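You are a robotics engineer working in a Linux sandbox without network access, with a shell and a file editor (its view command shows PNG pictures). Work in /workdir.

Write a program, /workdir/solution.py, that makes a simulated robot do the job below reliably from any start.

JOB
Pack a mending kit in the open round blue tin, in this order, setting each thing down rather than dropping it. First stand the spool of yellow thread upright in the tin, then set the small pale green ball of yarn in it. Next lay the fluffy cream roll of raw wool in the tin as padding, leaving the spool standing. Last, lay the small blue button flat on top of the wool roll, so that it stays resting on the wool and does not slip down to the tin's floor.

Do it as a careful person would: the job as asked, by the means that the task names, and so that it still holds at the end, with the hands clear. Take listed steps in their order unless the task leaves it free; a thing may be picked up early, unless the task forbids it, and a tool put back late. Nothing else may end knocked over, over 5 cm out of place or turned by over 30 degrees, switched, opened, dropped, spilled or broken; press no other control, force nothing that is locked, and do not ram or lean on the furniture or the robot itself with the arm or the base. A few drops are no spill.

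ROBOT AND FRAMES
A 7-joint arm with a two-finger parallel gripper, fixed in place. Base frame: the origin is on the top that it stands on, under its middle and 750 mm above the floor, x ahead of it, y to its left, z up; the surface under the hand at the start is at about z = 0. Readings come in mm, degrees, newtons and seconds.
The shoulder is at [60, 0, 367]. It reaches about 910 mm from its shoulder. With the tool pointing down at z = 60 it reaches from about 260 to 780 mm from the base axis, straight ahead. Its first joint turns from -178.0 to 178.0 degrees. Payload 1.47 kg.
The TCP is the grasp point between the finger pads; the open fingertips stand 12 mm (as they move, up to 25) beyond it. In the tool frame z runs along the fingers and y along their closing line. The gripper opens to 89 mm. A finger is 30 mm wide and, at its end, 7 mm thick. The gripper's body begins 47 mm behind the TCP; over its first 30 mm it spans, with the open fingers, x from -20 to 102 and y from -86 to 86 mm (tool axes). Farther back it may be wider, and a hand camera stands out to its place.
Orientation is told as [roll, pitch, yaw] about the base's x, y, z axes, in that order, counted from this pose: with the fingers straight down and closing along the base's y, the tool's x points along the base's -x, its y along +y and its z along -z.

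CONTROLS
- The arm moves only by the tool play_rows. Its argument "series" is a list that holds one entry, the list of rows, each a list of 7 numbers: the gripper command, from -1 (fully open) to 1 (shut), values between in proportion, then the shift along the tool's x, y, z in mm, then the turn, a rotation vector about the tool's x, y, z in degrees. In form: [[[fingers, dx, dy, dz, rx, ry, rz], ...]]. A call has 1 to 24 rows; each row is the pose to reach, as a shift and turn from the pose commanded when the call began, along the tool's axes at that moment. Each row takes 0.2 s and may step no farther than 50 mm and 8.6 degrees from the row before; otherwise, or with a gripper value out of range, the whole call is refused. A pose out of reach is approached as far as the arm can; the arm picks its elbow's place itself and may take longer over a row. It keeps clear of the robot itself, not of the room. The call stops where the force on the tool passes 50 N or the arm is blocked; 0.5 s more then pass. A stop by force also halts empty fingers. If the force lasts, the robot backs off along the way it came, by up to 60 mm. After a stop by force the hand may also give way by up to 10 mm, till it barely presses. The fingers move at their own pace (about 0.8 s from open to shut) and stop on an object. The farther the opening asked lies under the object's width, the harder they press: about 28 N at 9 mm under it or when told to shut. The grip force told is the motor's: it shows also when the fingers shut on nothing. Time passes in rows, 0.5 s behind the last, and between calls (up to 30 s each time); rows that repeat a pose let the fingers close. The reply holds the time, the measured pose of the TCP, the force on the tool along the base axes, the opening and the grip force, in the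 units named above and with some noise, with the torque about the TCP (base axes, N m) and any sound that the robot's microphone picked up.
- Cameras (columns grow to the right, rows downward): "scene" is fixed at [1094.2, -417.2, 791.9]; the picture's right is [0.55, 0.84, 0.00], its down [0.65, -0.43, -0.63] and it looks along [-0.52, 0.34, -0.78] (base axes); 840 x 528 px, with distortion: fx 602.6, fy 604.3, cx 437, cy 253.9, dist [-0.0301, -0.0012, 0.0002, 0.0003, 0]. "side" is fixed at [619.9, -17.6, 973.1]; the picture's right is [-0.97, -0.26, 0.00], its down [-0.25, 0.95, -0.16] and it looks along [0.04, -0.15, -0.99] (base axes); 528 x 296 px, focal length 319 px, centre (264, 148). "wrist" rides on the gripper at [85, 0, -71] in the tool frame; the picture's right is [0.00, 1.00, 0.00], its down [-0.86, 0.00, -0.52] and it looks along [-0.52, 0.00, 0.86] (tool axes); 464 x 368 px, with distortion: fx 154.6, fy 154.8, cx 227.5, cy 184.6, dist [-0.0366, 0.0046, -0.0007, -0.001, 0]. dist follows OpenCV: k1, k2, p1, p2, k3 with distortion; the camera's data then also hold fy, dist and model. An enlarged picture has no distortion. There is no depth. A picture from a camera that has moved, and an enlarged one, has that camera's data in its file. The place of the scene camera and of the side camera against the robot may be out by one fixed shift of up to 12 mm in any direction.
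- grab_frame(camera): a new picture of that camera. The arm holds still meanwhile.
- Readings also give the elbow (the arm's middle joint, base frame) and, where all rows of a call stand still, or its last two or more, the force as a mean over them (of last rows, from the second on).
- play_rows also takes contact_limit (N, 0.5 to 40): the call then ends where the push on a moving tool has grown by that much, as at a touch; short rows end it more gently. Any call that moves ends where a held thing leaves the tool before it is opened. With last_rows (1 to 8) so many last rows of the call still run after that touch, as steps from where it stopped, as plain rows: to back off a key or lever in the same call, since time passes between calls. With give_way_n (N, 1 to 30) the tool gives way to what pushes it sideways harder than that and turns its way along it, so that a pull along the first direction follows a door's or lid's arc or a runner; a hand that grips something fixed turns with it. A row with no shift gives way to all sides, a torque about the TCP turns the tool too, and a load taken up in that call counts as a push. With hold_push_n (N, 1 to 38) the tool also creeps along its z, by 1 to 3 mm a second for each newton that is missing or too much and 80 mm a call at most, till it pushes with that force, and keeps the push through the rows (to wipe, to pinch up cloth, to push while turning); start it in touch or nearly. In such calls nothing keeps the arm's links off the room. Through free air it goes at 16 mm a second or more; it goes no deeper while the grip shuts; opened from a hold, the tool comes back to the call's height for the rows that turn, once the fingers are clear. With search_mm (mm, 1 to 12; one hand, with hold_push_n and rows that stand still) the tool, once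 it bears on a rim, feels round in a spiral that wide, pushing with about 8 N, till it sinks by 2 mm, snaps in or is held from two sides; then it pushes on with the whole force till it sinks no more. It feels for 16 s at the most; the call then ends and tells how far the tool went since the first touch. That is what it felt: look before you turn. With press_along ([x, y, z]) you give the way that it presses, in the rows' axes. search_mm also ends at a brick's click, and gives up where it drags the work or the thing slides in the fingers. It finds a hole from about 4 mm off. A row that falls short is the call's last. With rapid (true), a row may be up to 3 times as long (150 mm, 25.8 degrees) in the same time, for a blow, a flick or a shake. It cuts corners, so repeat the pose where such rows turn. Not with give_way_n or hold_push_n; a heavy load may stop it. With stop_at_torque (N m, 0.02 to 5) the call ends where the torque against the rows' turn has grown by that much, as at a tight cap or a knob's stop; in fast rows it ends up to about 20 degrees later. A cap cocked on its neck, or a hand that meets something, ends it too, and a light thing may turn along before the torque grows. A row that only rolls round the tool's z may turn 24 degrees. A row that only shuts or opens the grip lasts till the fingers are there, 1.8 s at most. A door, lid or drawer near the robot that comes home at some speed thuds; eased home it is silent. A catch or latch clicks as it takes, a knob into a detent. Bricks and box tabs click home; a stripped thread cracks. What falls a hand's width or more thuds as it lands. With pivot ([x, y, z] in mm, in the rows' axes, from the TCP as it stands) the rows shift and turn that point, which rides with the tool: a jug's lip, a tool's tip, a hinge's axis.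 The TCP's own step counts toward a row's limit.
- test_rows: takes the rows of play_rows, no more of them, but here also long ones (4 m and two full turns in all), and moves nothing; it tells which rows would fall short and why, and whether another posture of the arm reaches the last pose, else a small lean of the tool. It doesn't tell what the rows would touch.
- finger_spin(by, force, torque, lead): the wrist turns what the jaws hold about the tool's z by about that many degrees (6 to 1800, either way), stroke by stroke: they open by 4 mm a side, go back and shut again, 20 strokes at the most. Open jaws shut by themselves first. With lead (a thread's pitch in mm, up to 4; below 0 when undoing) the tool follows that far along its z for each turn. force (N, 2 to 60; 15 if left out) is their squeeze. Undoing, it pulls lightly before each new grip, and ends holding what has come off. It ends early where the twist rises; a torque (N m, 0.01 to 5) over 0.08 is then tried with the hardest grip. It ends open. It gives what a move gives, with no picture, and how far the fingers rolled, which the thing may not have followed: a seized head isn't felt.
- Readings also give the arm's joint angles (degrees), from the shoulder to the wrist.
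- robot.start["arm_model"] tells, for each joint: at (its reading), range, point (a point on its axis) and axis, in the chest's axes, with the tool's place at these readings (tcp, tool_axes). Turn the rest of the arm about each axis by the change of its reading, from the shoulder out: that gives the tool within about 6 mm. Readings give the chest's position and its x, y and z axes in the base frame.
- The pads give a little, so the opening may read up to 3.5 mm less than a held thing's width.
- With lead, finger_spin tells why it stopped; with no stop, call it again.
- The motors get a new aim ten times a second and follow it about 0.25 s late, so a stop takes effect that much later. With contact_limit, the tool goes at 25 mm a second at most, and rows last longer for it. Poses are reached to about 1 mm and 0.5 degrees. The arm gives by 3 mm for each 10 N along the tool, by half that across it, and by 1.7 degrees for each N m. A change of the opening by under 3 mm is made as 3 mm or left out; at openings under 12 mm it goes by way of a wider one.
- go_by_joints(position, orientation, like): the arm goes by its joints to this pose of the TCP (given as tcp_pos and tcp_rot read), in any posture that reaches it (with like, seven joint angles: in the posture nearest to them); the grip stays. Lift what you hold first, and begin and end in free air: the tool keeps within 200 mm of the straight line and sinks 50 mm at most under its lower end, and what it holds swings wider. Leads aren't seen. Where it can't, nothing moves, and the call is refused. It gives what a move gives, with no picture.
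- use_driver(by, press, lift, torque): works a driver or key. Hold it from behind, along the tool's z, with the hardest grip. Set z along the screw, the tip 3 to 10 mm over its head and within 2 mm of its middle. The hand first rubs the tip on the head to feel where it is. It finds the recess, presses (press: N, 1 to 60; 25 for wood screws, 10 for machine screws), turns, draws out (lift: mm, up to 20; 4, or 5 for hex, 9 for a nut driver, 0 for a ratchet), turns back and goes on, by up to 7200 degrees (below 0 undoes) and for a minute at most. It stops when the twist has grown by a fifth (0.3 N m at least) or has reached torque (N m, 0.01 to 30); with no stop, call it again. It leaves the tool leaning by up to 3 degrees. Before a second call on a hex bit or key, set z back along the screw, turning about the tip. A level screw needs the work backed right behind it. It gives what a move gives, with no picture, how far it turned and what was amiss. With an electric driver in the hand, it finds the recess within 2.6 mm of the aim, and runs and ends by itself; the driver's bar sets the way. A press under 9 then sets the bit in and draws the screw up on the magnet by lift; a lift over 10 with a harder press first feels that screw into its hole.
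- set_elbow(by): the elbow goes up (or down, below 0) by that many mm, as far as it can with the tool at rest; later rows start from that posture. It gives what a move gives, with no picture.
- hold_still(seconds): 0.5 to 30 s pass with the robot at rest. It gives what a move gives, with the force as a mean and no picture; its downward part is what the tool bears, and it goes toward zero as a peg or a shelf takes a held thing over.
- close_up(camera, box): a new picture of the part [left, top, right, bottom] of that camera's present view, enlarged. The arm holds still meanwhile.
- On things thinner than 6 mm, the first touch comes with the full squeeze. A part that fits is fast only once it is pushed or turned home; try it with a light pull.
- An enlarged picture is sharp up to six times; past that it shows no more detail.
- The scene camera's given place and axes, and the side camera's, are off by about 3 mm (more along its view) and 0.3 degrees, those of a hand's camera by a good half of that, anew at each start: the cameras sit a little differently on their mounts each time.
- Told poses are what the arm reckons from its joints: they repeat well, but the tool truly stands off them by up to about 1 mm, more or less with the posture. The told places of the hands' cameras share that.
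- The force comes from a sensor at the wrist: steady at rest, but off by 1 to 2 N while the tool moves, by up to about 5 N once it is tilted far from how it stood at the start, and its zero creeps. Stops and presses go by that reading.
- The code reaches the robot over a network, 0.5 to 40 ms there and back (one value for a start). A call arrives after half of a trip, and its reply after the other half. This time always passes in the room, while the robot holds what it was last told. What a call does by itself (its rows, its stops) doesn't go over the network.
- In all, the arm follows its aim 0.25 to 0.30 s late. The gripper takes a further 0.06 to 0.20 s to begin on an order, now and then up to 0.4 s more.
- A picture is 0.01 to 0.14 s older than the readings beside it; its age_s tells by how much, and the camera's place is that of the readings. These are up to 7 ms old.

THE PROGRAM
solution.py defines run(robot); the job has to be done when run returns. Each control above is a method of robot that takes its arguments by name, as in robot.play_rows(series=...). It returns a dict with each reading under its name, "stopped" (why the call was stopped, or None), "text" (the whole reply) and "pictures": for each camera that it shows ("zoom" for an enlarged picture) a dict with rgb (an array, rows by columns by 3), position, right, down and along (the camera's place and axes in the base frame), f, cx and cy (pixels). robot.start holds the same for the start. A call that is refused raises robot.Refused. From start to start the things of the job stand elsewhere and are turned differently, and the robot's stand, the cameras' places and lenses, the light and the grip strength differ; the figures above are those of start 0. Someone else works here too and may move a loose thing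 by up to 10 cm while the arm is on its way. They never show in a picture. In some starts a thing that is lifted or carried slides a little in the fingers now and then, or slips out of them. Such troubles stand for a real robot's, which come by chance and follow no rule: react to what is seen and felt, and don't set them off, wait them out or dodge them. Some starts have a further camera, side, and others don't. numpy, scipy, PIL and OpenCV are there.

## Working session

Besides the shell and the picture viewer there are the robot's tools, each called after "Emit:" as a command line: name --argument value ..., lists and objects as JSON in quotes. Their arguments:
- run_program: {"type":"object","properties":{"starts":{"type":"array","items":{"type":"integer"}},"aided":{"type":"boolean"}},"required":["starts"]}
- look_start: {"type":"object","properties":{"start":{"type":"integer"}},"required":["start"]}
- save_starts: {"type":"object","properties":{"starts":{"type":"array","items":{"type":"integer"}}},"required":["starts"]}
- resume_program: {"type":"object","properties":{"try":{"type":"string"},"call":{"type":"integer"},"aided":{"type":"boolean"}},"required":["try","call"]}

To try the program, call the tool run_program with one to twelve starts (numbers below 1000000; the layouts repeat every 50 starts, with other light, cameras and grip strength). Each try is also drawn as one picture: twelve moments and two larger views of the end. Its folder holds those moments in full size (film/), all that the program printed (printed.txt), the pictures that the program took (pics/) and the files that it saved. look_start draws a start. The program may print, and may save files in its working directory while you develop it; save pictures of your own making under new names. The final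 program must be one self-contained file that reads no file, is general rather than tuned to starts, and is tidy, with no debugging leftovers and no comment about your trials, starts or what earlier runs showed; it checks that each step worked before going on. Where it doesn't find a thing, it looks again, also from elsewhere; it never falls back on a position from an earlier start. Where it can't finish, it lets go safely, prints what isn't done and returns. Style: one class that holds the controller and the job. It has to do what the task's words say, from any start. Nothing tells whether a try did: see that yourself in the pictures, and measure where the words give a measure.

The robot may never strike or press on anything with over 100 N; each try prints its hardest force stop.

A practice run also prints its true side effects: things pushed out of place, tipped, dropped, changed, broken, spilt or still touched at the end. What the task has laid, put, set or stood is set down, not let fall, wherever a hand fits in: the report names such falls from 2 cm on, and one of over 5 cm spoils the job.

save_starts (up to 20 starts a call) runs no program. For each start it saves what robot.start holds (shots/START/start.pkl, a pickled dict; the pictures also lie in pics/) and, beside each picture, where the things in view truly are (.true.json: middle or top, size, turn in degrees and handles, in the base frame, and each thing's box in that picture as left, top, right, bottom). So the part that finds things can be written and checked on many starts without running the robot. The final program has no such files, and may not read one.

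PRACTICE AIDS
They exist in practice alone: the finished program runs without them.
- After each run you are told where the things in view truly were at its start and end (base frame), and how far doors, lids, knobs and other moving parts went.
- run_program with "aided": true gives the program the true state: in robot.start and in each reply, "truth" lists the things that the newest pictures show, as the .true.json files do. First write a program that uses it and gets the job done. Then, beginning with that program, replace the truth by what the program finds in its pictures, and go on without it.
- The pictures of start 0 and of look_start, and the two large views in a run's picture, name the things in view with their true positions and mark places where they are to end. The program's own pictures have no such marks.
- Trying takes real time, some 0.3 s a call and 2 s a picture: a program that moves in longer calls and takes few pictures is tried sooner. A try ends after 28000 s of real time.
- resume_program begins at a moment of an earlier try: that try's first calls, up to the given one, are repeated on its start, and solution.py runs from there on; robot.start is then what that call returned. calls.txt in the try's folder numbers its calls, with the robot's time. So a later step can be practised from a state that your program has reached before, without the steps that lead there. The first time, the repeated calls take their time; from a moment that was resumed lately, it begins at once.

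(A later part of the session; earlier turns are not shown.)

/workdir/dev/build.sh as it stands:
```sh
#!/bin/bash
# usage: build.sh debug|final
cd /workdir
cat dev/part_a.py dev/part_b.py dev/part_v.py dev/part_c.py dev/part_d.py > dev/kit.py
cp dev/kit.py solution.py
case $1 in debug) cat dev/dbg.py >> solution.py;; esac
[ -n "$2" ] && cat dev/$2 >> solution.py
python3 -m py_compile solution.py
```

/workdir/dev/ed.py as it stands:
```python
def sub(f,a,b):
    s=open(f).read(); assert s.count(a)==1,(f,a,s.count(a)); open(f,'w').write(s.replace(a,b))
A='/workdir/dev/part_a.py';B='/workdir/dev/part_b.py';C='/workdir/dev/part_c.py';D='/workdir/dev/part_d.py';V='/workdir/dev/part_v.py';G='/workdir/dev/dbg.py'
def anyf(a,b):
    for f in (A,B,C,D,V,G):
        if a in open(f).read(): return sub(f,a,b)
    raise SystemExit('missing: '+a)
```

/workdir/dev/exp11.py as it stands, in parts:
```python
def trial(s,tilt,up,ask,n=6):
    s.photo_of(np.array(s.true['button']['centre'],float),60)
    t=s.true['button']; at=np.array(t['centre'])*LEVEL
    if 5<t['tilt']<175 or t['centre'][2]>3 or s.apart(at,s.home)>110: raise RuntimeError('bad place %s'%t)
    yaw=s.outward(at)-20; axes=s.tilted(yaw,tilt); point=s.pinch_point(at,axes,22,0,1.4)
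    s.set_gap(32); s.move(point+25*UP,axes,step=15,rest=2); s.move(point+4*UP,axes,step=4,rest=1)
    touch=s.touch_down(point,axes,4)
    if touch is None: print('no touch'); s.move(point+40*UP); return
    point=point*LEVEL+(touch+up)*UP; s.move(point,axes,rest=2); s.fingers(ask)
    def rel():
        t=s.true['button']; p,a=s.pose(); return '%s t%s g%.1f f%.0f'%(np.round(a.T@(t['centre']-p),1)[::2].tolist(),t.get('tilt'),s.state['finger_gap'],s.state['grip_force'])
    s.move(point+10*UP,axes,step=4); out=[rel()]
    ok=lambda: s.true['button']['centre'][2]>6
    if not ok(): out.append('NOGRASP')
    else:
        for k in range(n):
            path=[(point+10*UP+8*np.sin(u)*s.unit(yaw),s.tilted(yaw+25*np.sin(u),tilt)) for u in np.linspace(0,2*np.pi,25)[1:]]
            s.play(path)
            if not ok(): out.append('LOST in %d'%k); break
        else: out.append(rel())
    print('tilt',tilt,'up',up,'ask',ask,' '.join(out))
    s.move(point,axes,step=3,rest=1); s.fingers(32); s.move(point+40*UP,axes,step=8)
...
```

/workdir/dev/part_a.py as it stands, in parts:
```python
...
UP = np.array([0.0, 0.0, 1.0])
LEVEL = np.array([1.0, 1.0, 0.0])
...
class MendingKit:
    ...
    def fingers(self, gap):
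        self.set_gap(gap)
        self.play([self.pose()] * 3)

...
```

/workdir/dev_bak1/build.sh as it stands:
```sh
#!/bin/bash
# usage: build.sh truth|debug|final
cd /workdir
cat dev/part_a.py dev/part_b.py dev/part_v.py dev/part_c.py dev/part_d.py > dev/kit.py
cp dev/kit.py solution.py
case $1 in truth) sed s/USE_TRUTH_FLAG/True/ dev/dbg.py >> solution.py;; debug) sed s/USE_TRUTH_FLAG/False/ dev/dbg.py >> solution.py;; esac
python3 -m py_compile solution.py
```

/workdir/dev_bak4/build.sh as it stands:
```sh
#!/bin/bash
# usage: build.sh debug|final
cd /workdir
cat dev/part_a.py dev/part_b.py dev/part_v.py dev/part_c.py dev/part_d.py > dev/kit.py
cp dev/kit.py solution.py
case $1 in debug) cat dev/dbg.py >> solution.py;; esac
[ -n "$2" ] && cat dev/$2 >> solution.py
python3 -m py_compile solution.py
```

Emit:
run_program --starts '[3,5,7]' --aided true

```text
start 3: the program ran to its end; ended at 560 s after 240 calls; force stops 0; side effects: none; picture: runs/041_start3/film.png
truly, at the start (base frame, mm): thread spool middle [716.0, 471.0, 22.0], turned -74.0 degrees; bobbin tin middle [470.0, 430.0, 43.0], turned 0.0 degrees; small green yarn ball middle [322.0, 649.0, 14.0]; roll of raw wool middle [719.0, 240.0, 11.0], turned -27.0 degrees; button middle [671.0, 171.0, 2.0], turned -125.0 degrees; warp thread middle [128.0, 425.0, 23.0]; warp thread middle [123.0, 426.0, 23.0]; warp thread middle [117.0, 428.0, 23.0]; warp thread middle [113.0, 429.0, 23.0]; warp thread middle [107.0, 430.0, 23.0]; warp thread middle [102.0, 432.0, 23.0]; warp thread middle [96.0, 433.0, 23.0]; warp thread middle [92.0, 434.0, 23.0]; warp thread middle [86.0, 436.0, 23.0]; warp thread middle [81.0, 437.0, 23.0]; warp thread middle [75.0, 435.0, 23.0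]
truly, at the end (base frame, mm): thread spool middle [716.0, 471.0, 22.0], turned -74.0 degrees; bobbin tin middle [470.0, 430.0, 43.0], turned 0.0 degrees; small green yarn ball middle [322.0, 649.0, 14.0]; roll of raw wool middle [735.0, 262.0, 11.0], turned -37.0 degrees; button middle [678.0, 252.0, 11.0], turned -179.0 degrees; waxing sponge middle [520.0, 290.0, 14.0]; thread spool middle [640.0, 435.0, 22.0], turned 0.0 degrees; licker-in roller middle [878.0, 336.0, 79.0], turned to 0.0 degrees (shut 0.0, open 360.0); wide shed stick middle [435.0, 195.0, 4.0], turned 0.0 degrees; drum carder crank middle [883.0, 440.0, 106.0], turned to 0.0 degrees (shut 0.0, open 360.0); thread spool middle [640.0, 535.0, 22.0], turned 80.0 degrees; sanding block middle [370.0, 290.0, 15.0], turned 4.0 degrees; grey and orange skein middle [584.0, 649.0, 17.0]; thick straw skein middle [494.0, 633.0, 27.0]
truly, parts that move: licker-in roller turns from 0 (shut) to 360 (open) degrees: 0 at the start, 0 to 0 on the way, 0 at the end; drum carder crank turns from 0 (shut) to 360 (open) degrees: 0 at the start, 0 to 0 on the way, 0 at the end
tilt 28 up 1.0 ask 0 [-15.5, 23.8] t3 g21.6 f28 LOST in 5
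tilt 28 up 1.0 ask 19 [-11.3, 24.8] t1 g21.6 f6 [-11.6, 24.2] t1 g21.6 f6
tilt 28 up 1.7 ask 0 [-14.1, 24.9] t0 g21.2 f28 [-14.2, 24.5] t0 g21.2 f28
tilt 28 up 1.7 ask 19 [-13.9, 25.2] t0 g21.2 f5 [-14.2, 26.0] t2 g21.2 f5
tilt 6 up 1.0 ask 0 [-8.9, 24.1] t0 g21.2 f28 LOST in 5
tilt 6 up 1.0 ask 19 [-8.2, 25.2] t0 g21.2 f5 [-8.2, 25.1] t0 g21.2 f6
tilt 6 up 1.7 ask 0 [-8.4, 25.3] t1 g20.7 f29 LOST in 1
tilt 6 up 1.7 ask 19 [-10.4, 41.6] t0 g19.2 f0 NOGRASP
tilt 28 up 1.0 ask 0 [-12.4, 24.8] t1 g21.6 f28 LOST in 0
tilt 28 up 1.0 ask 19 [-13.0, 24.2] t1 g21.6 f8 [-12.7, 25.0] t1 g21.6 f8
tilt 28 up 1.7 ask 0 [-13.0, 25.5] t0 g21.2 f28 LOST in 1
tilt 28 up 1.7 ask 19 [-22.5, 41.5] t0 g18.9 f0 NOGRASP
tilt 6 up 1.0 ask 0 [-10.8, 44.2] t0 g0.0 f21 NOGRASP
tilt 6 up 1.0 ask 19 [-8.8, 24.3] t0 g21.6 f8 [-8.7, 23.9] t0 g21.6 f8
tilt 6 up 1.7 ask 0 [-8.4, 24.7] t2 g21.2 f28 [-9.2, 25.2] t2 g20.7 f28
tilt 6 up 1.7 ask 19 [-8.1, 33.7] t0 g18.4 f0 NOGRASP

start 5: the program ran to its end; ended at 535 s after 234 calls; force stops 0; side effects: none; picture: runs/041_start5/film.png
truly, at the start (base frame, mm): thread spool middle [692.0, 485.0, 22.0], turned -138.0 degrees; bobbin tin middle [470.0, 430.0, 43.0], turned 0.0 degrees; small green yarn ball middle [322.0, 649.0, 14.0]; roll of raw wool middle [714.0, 395.0, 11.0], turned -69.0 degrees; button middle [629.0, 159.0, 2.0], turned -41.0 degrees; warp thread middle [107.0, 430.0, 23.0]; warp thread middle [113.0, 429.0, 23.0]; warp thread middle [102.0, 432.0, 23.0]; warp thread middle [117.0, 428.0, 23.0]; warp thread middle [96.0, 433.0, 23.0]; warp thread middle [123.0, 426.0, 23.0]; warp thread middle [92.0, 434.0, 23.0]; warp thread middle [128.0, 425.0, 23.0]; warp thread middle [86.0, 436.0, 23.0];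 warp thread middle [81.0, 437.0, 23.0]; warp thread middle [69.0, 432.0, 23.0]
truly, at the end (base frame, mm): thread spool middle [692.0, 485.0, 22.0], turned -138.0 degrees; bobbin tin middle [470.0, 430.0, 43.0], turned 0.0 degrees; small green yarn ball middle [322.0, 649.0, 14.0]; roll of raw wool middle [714.0, 395.0, 11.0], turned -69.0 degrees; button middle [654.0, 98.0, 2.0], turned -10.0 degrees; waxing sponge middle [520.0, 290.0, 14.0]; wide shed stick middle [435.0, 195.0, 4.0], turned 0.0 degrees; licker-in roller middle [878.0, 336.0, 79.0], turned to 0.0 degrees (shut 0.0, open 360.0); thread spool middle [640.0, 435.0, 22.0], turned 0.0 degrees; sanding block middle [370.0, 290.0, 15.0], turned 4.0 degrees; drum carder crank middle [883.0, 440.0, 106.0], turned to 0.0 degrees (shut 0.0, open 360.0); thread spool middle [640.0, 535.0, 22.0], turned 80.0 degrees
truly, parts that move: licker-in roller turns from 0 (shut) to 360 (open) degrees: 0 at the start, 0 to 0 on the way, 0 at the end; drum carder crank turns from 0 (shut) to 360 (open) degrees: 0 at the start, 0 to 0 on the way, 0 at the end
tilt 28 up 1.0 ask 0 [-13.7, 24.1] t0 g22.0 f27 LOST in 3
tilt 28 up 1.0 ask 19 [-9.0, 38.0] t0 g18.7 f0 NOGRASP
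tilt 28 up 1.7 ask 0 [-16.0, 32.6] t0 g0.0 f23 NOGRASP
tilt 28 up 1.7 ask 19 [-11.8, 25.5] t1 g21.6 f6 LOST in 1
tilt 6 up 1.0 ask 0 [-7.9, 31.9] t0 g0.0 f22 NOGRASP
tilt 6 up 1.0 ask 19 [-8.2, 24.3] t0 g22.0 f6 [-8.5, 24.6] t0 g22.0 f6
tilt 6 up 1.7 ask 0 [-6.8, 35.0] t0 g0.0 f22 NOGRASP
tilt 6 up 1.7 ask 19 [-7.9, 24.4] t0 g22.0 f6 LOST in 5
tilt 28 up 1.0 ask 0 [-14.2, 24.5] t0 g22.0 f28 [-14.5, 24.4] t0 g22.0 f28
tilt 28 up 1.0 ask 19 [-14.7, 24.2] t1 g22.0 f7 [-14.8, 24.1] t1 g22.0 f7
tilt 28 up 1.7 ask 0 [-12.2, 35.5] t0 g0.0 f21 NOGRASP
tilt 28 up 1.7 ask 19 [-14.0, 25.2] t0 g21.6 f4 [-14.7, 25.7] t0 g21.2 f5
tilt 6 up 1.0 ask 0 [-6.9, 33.4] t0 g0.0 f23 NOGRASP
tilt 6 up 1.0 ask 19 [-8.8, 24.6] t0 g21.2 f5 [-8.2, 24.9] t0 g21.2 f5
tilt 6 up 1.7 ask 0 [-8.5, 26.4] t0 g20.9 f28 [-8.8, 25.8] t0 g20.9 f28
tilt 6 up 1.7 ask 19 [-9.0, 25.5] t1 g21.2 f4 [-9.3, 25.4] t1 g21.2 f4

start 7: the program ran to its end; ended at 674 s after 261 calls; force stops 0; side effects: none; picture: runs/041_start7/film.png
truly, at the start (base frame, mm): thread spool middle [706.0, 473.0, 22.0], turned -152.0 degrees; bobbin tin middle [470.0, 430.0, 43.0], turned 0.0 degrees; small green yarn ball middle [322.0, 649.0, 14.0]; roll of raw wool middle [724.0, 353.0, 11.0], turned -166.0 degrees; button middle [616.0, 198.0, 2.0], turned 54.0 degrees; wide shed stick middle [435.0, 195.0, 4.0], turned 0.0 degrees; waxing sponge middle [520.0, 290.0, 14.0]; sanding block middle [370.0, 290.0, 15.0], turned 4.0 degrees
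truly, at the end (base frame, mm): thread spool middle [706.0, 473.0, 22.0], turned -152.0 degrees; bobbin tin middle [470.0, 430.0, 43.0], turned 0.0 degrees; small green yarn ball middle [322.0, 649.0, 14.0]; roll of raw wool middle [724.0, 353.0, 11.0], turned -166.0 degrees; button middle [620.0, 265.0, 2.0], turned 58.0 degrees; waxing sponge middle [520.0, 290.0, 14.0]; thread spool middle [640.0, 435.0, 22.0], turned 0.0 degrees; wide shed stick middle [435.0, 195.0, 4.0], turned 0.0 degrees; licker-in roller middle [878.0, 336.0, 79.0], turned to 0.0 degrees (shut 0.0, open 360.0); sanding block middle [370.0, 290.0, 15.0], turned 4.0 degrees; thread spool middle [640.0, 535.0, 22.0], turned 80.0 degrees; drum carder crank middle [883.0, 440.0, 106.0], turned to 0.0 degrees (shut 0.0, open 360.0); grey and orange skein middle [584.0, 649.0, 17.0]; thick straw skein middle [494.0, 633.0, 27.0]; small red skein middle [463.0, 639.0, 8.0]; white skein middle [368.0, 597.0, 19.0]
truly, parts that move: licker-in roller turns from 0 (shut) to 360 (open) degrees: 0 at the start, 0 to 0 on the way, 0 at the end; drum carder crank turns from 0 (shut) to 360 (open) degrees: 0 at the start, 0 to 0 on the way, 0 at the end
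tilt 28 up 1.0 ask 0 [-16.3, 34.5] t0 g0.0 f22 NOGRASP
tilt 28 up 1.0 ask 19 [-11.9, 25.5] t1 g21.6 f6 [-11.9, 25.3] t1 g21.6 f6
tilt 28 up 1.7 ask 0 [-14.8, 25.3] t1 g21.2 f28 [-15.2, 25.1] t1 g21.2 f28
tilt 28 up 1.7 ask 19 [-14.7, 24.7] t1 g21.2 f5 [-14.6, 24.8] t2 g21.2 f5
tilt 6 up 1.0 ask 0 [-7.5, 25.2] t0 g21.2 f28 [-7.3, 24.8] t1 g21.2 f28
tilt 6 up 1.0 ask 19 [-8.1, 25.3] t1 g21.2 f5 [-8.1, 25.4] t1 g21.2 f5
tilt 6 up 1.7 ask 0 [-8.6, 33.3] t0 g0.0 f23 NOGRASP
tilt 6 up 1.7 ask 19 [-7.6, 25.4] t0 g21.2 f4 [-7.9, 25.1] t0 g21.2 f4
tilt 28 up 1.0 ask 0 [-14.2, 24.3] t0 g21.6 f27 [-14.4, 24.3] t1 g21.2 f28
tilt 28 up 1.0 ask 19 [-18.0, 32.8] t0 g19.2 f0 NOGRASP
tilt 28 up 1.7 ask 0 [-14.6, 25.1] t0 g21.2 f28 [-14.1, 25.9] t1 g21.2 f28
tilt 28 up 1.7 ask 19 [-14.7, 24.9] t0 g21.6 f5 [-15.0, 24.9] t0 g21.2 f5
tilt 6 up 1.0 ask 0 [-8.7, 25.1] t0 g21.2 f28 [-8.6, 24.6] t1 g21.2 f28
tilt 6 up 1.0 ask 19 [-9.4, 25.4] t0 g21.6 f5 [-9.0, 24.7] t1 g21.2 f5
tilt 6 up 1.7 ask 0 [-9.2, 25.1] t0 g21.2 f28 [-8.7, 24.6] t0 g21.2 f28
tilt 6 up 1.7 ask 19 [-9.0, 26.0] t0 g21.2 f4 [-9.0, 25.4] t0 g21.2 f5
```

```bash
cd /workdir/dev; sed -i 's/^CASES=.*/CASES=((28,0.2),(28,-0.6),(6,0.2),(6,-0.6)); ASKS=(0,18)/' exp11.py; sed -i "s/s.move(point,axes,rest=2); s.fingers(ask)/s.move(point,axes,rest=2); f0=s.state['force'][2]; s.fingers(ask); print('fz %.1f %.1f dz %.1f'%(f0,s.state['force'][2],s.pose()[0][2]-touch),end=' ')/; s/n=6/n=4/" exp11.py; ./build.sh debug exp11.py
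```

```text
(no output)
```

Emit:
run_program --starts '[3,5,7]' --aided true

```text
start 3: the program ran to its end; ended at 599 s after 244 calls; force stops 0; side effects: none; picture: runs/042_start3/film.png
truly, at the start (base frame, mm): thread spool middle [716.0, 471.0, 22.0], turned -74.0 degrees; bobbin tin middle [470.0, 430.0, 43.0], turned 0.0 degrees; small green yarn ball middle [322.0, 649.0, 14.0]; roll of raw wool middle [719.0, 240.0, 11.0], turned -27.0 degrees; button middle [671.0, 171.0, 2.0], turned -125.0 degrees; warp thread middle [128.0, 425.0, 23.0]; warp thread middle [123.0, 426.0, 23.0]; warp thread middle [117.0, 428.0, 23.0]; warp thread middle [113.0, 429.0, 23.0]; warp thread middle [107.0, 430.0, 23.0]; warp thread middle [102.0, 432.0, 23.0]; warp thread middle [96.0, 433.0, 23.0]; warp thread middle [92.0, 434.0, 23.0]; warp thread middle [86.0, 436.0, 23.0]; warp thread middle [81.0, 437.0, 23.0]; warp thread middle [75.0, 435.0, 23.0]
truly, at the end (base frame, mm): thread spool middle [716.0, 471.0, 22.0], turned -74.0 degrees; bobbin tin middle [470.0, 430.0, 43.0], turned 0.0 degrees; small green yarn ball middle [322.0, 649.0, 14.0]; roll of raw wool middle [719.0, 240.0, 11.0], turned -27.0 degrees; button middle [670.0, 166.0, 2.0], turned -134.0 degrees; waxing sponge middle [520.0, 290.0, 14.0]; wide shed stick middle [435.0, 195.0, 4.0], turned 0.0 degrees; licker-in roller middle [878.0, 336.0, 79.0], turned to 0.0 degrees (shut 0.0, open 360.0); thread spool middle [640.0, 435.0, 22.0], turned 0.0 degrees; sanding block middle [370.0, 290.0, 15.0], turned 4.0 degrees; drum carder crank middle [883.0, 440.0, 106.0], turned to 0.0 degrees (shut 0.0, open 360.0); thread spool middle [640.0, 535.0,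 22.0], turned 80.0 degrees
truly, parts that move: licker-in roller turns from 0 (shut) to 360 (open) degrees: 0 at the start, 0 to 0 on the way, 0 at the end; drum carder crank turns from 0 (shut) to 360 (open) degrees: 0 at the start, 0 to 0 on the way, 0 at the end
fz 0.3 0.9 dz 0.3 tilt 28 up 0.2 ask 0 [-12.5, 23.9] t0 g21.9 f28 [-13.4, 24.3] t0 g21.9 f28
fz 0.2 0.1 dz 0.5 tilt 28 up 0.2 ask 18 [-13.1, 23.3] t1 g21.9 f10 [-12.8, 23.6] t0 g21.9 f10
fz 0.6 2.7 dz 0.4 tilt 28 up -0.6 ask 0 [-13.8, 23.7] t0 g21.9 f28 [-14.1, 23.1] t0 g21.9 f28
fz 2.6 3.0 dz 0.3 tilt 28 up -0.6 ask 18 [-13.2, 23.5] t0 g21.9 f10 [-14.2, 23.3] t0 g21.9 f10
fz 0.2 1.2 dz 0.5 tilt 6 up 0.2 ask 0 [-8.6, 24.1] t0 g21.9 f28 [-8.7, 23.6] t1 g21.9 f28
fz 0.2 0.1 dz 0.5 tilt 6 up 0.2 ask 18 [-7.6, 23.7] t0 g21.6 f11 [-8.0, 24.0] t0 g21.6 f12
fz 0.0 1.8 dz 0.4 tilt 6 up -0.6 ask 0 [-9.5, 24.2] t1 g21.6 f28 [-9.8, 23.8] t0 g21.6 f28
fz 0.2 2.1 dz 0.5 tilt 6 up -0.6 ask 18 [-8.9, 23.6] t0 g21.6 f11 [-9.0, 23.8] t1 g21.6 f10
fz 0.1 0.9 dz 0.4 tilt 28 up 0.2 ask 0 [-12.5, 24.3] t0 g21.2 f28 [-12.7, 24.2] t0 g21.2 f28
fz 0.2 0.3 dz 0.5 tilt 28 up 0.2 ask 18 [-13.9, 23.3] t0 g21.6 f10 [-13.6, 23.7] t0 g21.6 f10
fz 0.7 1.3 dz 0.2 tilt 28 up -0.6 ask 0 [-12.6, 23.6] t0 g21.6 f28 [-13.2, 24.2] t0 g21.6 f28
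fz 2.5 3.6 dz 0.1 tilt 28 up -0.6 ask 18 [-13.8, 23.2] t0 g21.6 f11 [-13.2, 23.5] t0 g21.6 f10
fz 0.4 0.9 dz 0.2 tilt 6 up 0.2 ask 0 [-9.1, 23.6] t0 g21.6 f28 [-8.4, 24.1] t0 g21.6 f28
fz 0.4 0.1 dz 0.5 tilt 6 up 0.2 ask 18 [-7.3, 23.8] t0 g21.6 f11 [-7.2, 23.9] t0 g21.6 f10
fz 2.7 3.3 dz 0.3 tilt 6 up -0.6 ask 0 [-7.7, 23.7] t0 g21.2 f28 [-8.7, 23.9] t0 g21.2 f28
fz 2.2 3.1 dz 0.4 tilt 6 up -0.6 ask 18 [-8.2, 23.7] t0 g21.2 f11 [-8.2, 23.5] t0 g21.2 f11

start 5: the program ran to its end; ended at 591 s after 244 calls; force stops 0; side effects: none; picture: runs/042_start5/film.png
truly, at the start (base frame, mm): thread spool middle [692.0, 485.0, 22.0], turned -138.0 degrees; bobbin tin middle [470.0, 430.0, 43.0], turned 0.0 degrees; small green yarn ball middle [322.0, 649.0, 14.0]; roll of raw wool middle [714.0, 395.0, 11.0], turned -69.0 degrees; button middle [629.0, 159.0, 2.0], turned -41.0 degrees; warp thread middle [107.0, 430.0, 23.0]; warp thread middle [113.0, 429.0, 23.0]; warp thread middle [102.0, 432.0, 23.0]; warp thread middle [117.0, 428.0, 23.0]; warp thread middle [96.0, 433.0, 23.0]; warp thread middle [123.0, 426.0, 23.0]; warp thread middle [92.0, 434.0, 23.0]; warp thread middle [128.0, 425.0, 23.0]; warp thread middle [86.0, 436.0, 23.0]; warp thread middle [81.0, 437.0, 23.0]; warp thread middle [69.0, 432.0, 23.0]
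truly, at the end (base frame, mm): thread spool middle [692.0, 485.0, 22.0], turned -138.0 degrees; bobbin tin middle [470.0, 430.0, 43.0], turned 0.0 degrees; small green yarn ball middle [322.0, 649.0, 14.0]; roll of raw wool middle [714.0, 395.0, 11.0], turned -69.0 degrees; button middle [629.0, 159.0, 2.0], turned -30.0 degrees; waxing sponge middle [520.0, 290.0, 14.0]; wide shed stick middle [435.0, 195.0, 4.0], turned 0.0 degrees; thread spool middle [640.0, 435.0, 22.0], turned 0.0 degrees; sanding block middle [370.0, 290.0, 15.0], turned 4.0 degrees; licker-in roller middle [878.0, 336.0, 79.0], turned to 0.0 degrees (shut 0.0, open 360.0); drum carder crank middle [883.0, 440.0, 106.0], turned to 0.0 degrees (shut 0.0, open 360.0); thread spool middle [640.0, 535.0, 22.0], turned 80.0 degrees
truly, parts that move: licker-in roller turns from 0 (shut) to 360 (open) degrees: 0 at the start, 0 to 0 on the way, 0 at the end; drum carder crank turns from 0 (shut) to 360 (open) degrees: 0 at the start, 0 to 0 on the way, 0 at the end
fz 0.3 1.7 dz 0.4 tilt 28 up 0.2 ask 0 [-14.2, 24.0] t1 g22.0 f28 [-14.1, 24.2] t0 g22.0 f28
fz 0.1 1.0 dz 0.4 tilt 28 up 0.2 ask 18 [-13.5, 23.9] t0 g22.0 f9 [-14.3, 23.8] t0 g22.0 f10
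fz 2.9 3.1 dz 0.3 tilt 28 up -0.6 ask 0 [-13.2, 24.0] t0 g22.0 f28 [-14.1, 24.2] t0 g22.0 f28
fz 2.5 3.5 dz 0.3 tilt 28 up -0.6 ask 18 [-14.3, 23.0] t0 g22.0 f9 [-14.4, 23.9] t0 g22.0 f9
fz 0.5 1.6 dz 0.6 tilt 6 up 0.2 ask 0 [-7.8, 23.9] t0 g22.0 f28 [-8.5, 23.7] t1 g22.0 f28
fz 0.2 0.6 dz 0.3 tilt 6 up 0.2 ask 18 [-7.3, 24.0] t0 g22.0 f10 [-7.4, 24.3] t0 g22.0 f11
fz 2.5 3.4 dz 0.7 tilt 6 up -0.6 ask 0 [-9.2, 24.2] t0 g22.0 f28 [-8.4, 24.2] t0 g22.0 f28
fz 0.0 2.8 dz 0.6 tilt 6 up -0.6 ask 18 [-8.9, 24.3] t0 g22.0 f10 [-8.2, 23.7] t0 g22.0 f10
fz 0.6 1.0 dz 0.7 tilt 28 up 0.2 ask 0 [-14.4, 23.4] t0 g22.0 f28 [-14.1, 23.4] t0 g22.0 f28
fz 0.8 0.7 dz 0.4 tilt 28 up 0.2 ask 18 [-13.4, 23.6] t0 g22.0 f10 [-12.4, 25.0] t1 g21.6 f11
fz 2.8 3.2 dz 0.1 tilt 28 up -0.6 ask 0 [-14.2, 23.7] t1 g21.6 f28 [-14.6, 23.5] t0 g21.6 f27
fz 3.2 3.3 dz 0.4 tilt 28 up -0.6 ask 18 [-13.8, 23.5] t0 g21.6 f11 [-13.6, 24.4] t0 g21.6 f11
fz 0.6 1.6 dz 0.4 tilt 6 up 0.2 ask 0 [-9.0, 23.9] t0 g21.6 f28 [-9.1, 24.1] t0 g21.6 f28
fz 0.5 0.4 dz 0.6 tilt 6 up 0.2 ask 18 [-7.6, 24.3] t0 g21.6 f11 [-7.8, 23.7] t0 g21.6 f10
fz 2.8 3.9 dz 0.5 tilt 6 up -0.6 ask 0 [-8.4, 23.7] t0 g21.6 f28 [-9.0, 24.0] t0 g21.6 f28
fz 2.8 3.0 dz 0.6 tilt 6 up -0.6 ask 18 [-8.8, 24.1] t0 g21.6 f10 [-9.1, 24.3] t0 g21.6 f10

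start 7: the program ran to its end; ended at 596 s after 247 calls; force stops 0; side effects: none; picture: runs/042_start7/film.png
truly, at the start (base frame, mm): thread spool middle [706.0, 473.0, 22.0], turned -152.0 degrees; bobbin tin middle [470.0, 430.0, 43.0], turned 0.0 degrees; small green yarn ball middle [322.0, 649.0, 14.0]; roll of raw wool middle [724.0, 353.0, 11.0], turned -166.0 degrees; button middle [616.0, 198.0, 2.0], turned 54.0 degrees; wide shed stick middle [435.0, 195.0, 4.0], turned 0.0 degrees; waxing sponge middle [520.0, 290.0, 14.0]; sanding block middle [370.0, 290.0, 15.0], turned 4.0 degrees
truly, at the end (base frame, mm): thread spool middle [706.0, 473.0, 22.0], turned -152.0 degrees; bobbin tin middle [470.0, 430.0, 43.0], turned 0.0 degrees; small green yarn ball middle [322.0, 649.0, 14.0]; roll of raw wool middle [724.0, 353.0, 11.0], turned -166.0 degrees; button middle [614.0, 188.0, 2.0], turned 50.0 degrees; waxing sponge middle [520.0, 290.0, 14.0]; wide shed stick middle [435.0, 195.0, 4.0], turned 0.0 degrees; thread spool middle [640.0, 435.0, 22.0], turned 0.0 degrees; sanding block middle [370.0, 290.0, 15.0], turned 4.0 degrees; licker-in roller middle [878.0, 336.0, 79.0], turned to 0.0 degrees (shut 0.0, open 360.0); thread spool middle [640.0, 535.0, 22.0], turned 80.0 degrees; drum carder crank middle [883.0, 440.0, 106.0], turned to 0.0 degrees (shut 0.0, open 360.0)
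truly, parts that move: licker-in roller turns from 0 (shut) to 360 (open) degrees: 0 at the start, 0 to 0 on the way, 0 at the end; drum carder crank turns from 0 (shut) to 360 (open) degrees: 0 at the start, 0 to 0 on the way, 0 at the end
fz 0.0 1.3 dz 0.4 tilt 28 up 0.2 ask 0 [-13.9, 24.1] t0 g21.6 f28 [-14.1, 23.4] t0 g21.6 f27
fz 0.2 1.1 dz 0.1 tilt 28 up 0.2 ask 18 [-13.5, 24.1] t0 g21.6 f9 [-12.8, 24.2] t0 g21.6 f9
fz 2.4 3.3 dz 0.3 tilt 28 up -0.6 ask 0 [-13.1, 23.9] t0 g21.6 f28 [-12.9, 24.2] t1 g21.6 f28
fz 0.4 2.6 dz 0.4 tilt 28 up -0.6 ask 18 [-14.2, 22.9] t0 g21.6 f11 [-13.8, 23.6] t0 g21.6 f10
fz 0.3 1.3 dz 0.7 tilt 6 up 0.2 ask 0 [-8.5, 24.0] t1 g21.6 f28 [-8.5, 24.1] t0 g21.6 f28
fz 0.1 0.1 dz 0.3 tilt 6 up 0.2 ask 18 [-9.9, 24.1] t0 g21.6 f10 [-9.5, 24.3] t0 g21.6 f11
fz 2.4 2.7 dz 0.4 tilt 6 up -0.6 ask 0 [-8.2, 24.0] t0 g21.6 f28 [-8.7, 23.5] t0 g21.6 f28
fz 2.3 2.6 dz 0.4 tilt 6 up -0.6 ask 18 [-9.4, 23.8] t1 g21.6 f11 [-8.5, 24.5] t0 g21.6 f11
fz 0.2 -0.1 dz 0.4 tilt 28 up 0.2 ask 0 [-13.7, 23.2] t1 g21.6 f28 [-13.5, 23.9] t0 g21.6 f28
fz -0.2 0.2 dz 0.7 tilt 28 up 0.2 ask 18 [-13.4, 24.3] t1 g21.6 f11 [-12.5, 24.1] t0 g21.6 f11
fz 2.4 2.6 dz 0.5 tilt 28 up -0.6 ask 0 [-13.7, 23.4] t0 g21.2 f28 [-13.7, 24.1] t0 g21.2 f28
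fz 2.2 3.1 dz 0.2 tilt 28 up -0.6 ask 18 [-12.1, 24.4] t0 g21.6 f10 [-12.2, 24.3] t0 g21.6 f11
fz 0.1 1.1 dz 0.4 tilt 6 up 0.2 ask 0 [-7.8, 23.9] t1 g21.6 f28 [-8.6, 24.2] t1 g21.6 f28
fz -0.1 0.1 dz 0.4 tilt 6 up 0.2 ask 18 [-8.0, 24.3] t1 g21.2 f11 [-7.4, 24.1] t0 g21.2 f11
fz 0.1 2.4 dz 0.1 tilt 6 up -0.6 ask 0 [-10.1, 23.3] t0 g21.6 f28 [-9.7, 24.3] t0 g21.6 f28
fz 1.4 2.3 dz 0.3 tilt 6 up -0.6 ask 18 [-9.1, 23.8] t0 g21.6 f11 [-9.4, 23.4] t1 g21.6 f11
```

```bash
cd /workdir/dev; python3 - <<'E'
from ed import *
anyf('''"wool": (29, 52), "button": (16, 25)}
''','''"wool": (29, 52), "button": (19.5, 25)}
# The gap asked for on the button: a full squeeze on its thin rim could shoot it out of the fingers.
BUTTON_PINCH = 18.0
''')
anyf('''            point = point * LEVEL + (touch + 0.2) * UP
''','''            point = point * LEVEL + (touch - 0.6) * UP  # the fingertips rest lightly on the table
''')
anyf('''        self.fingers(0)
''','''        self.fingers(BUTTON_PINCH if way["name"] == "button" else 0)
''')
E
./build.sh debug; diff <(cat ../dev_bak4/part_a.py ../dev_bak4/part_d.py) <(cat part_a.py part_d.py)
```

```text
30c30,32
< HELD_GAP = {"spool": (20, 32), "ball": (18, 33), "wool": (29, 52), "button": (16, 25)}
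---
> HELD_GAP = {"spool": (20, 32), "ball": (18, 33), "wool": (29, 52), "button": (19.5, 25)}
> # The gap asked for on the button: a full squeeze on its thin rim could shoot it out of the fingers.
> BUTTON_PINCH = 18.0
440c442
<             point = point * LEVEL + (touch + 0.2) * UP
---
>             point = point * LEVEL + (touch - 0.6) * UP  # the fingertips rest lightly on the table
444c446
<         self.fingers(0)
---
>         self.fingers(BUTTON_PINCH if way["name"] == "button" else 0)
```

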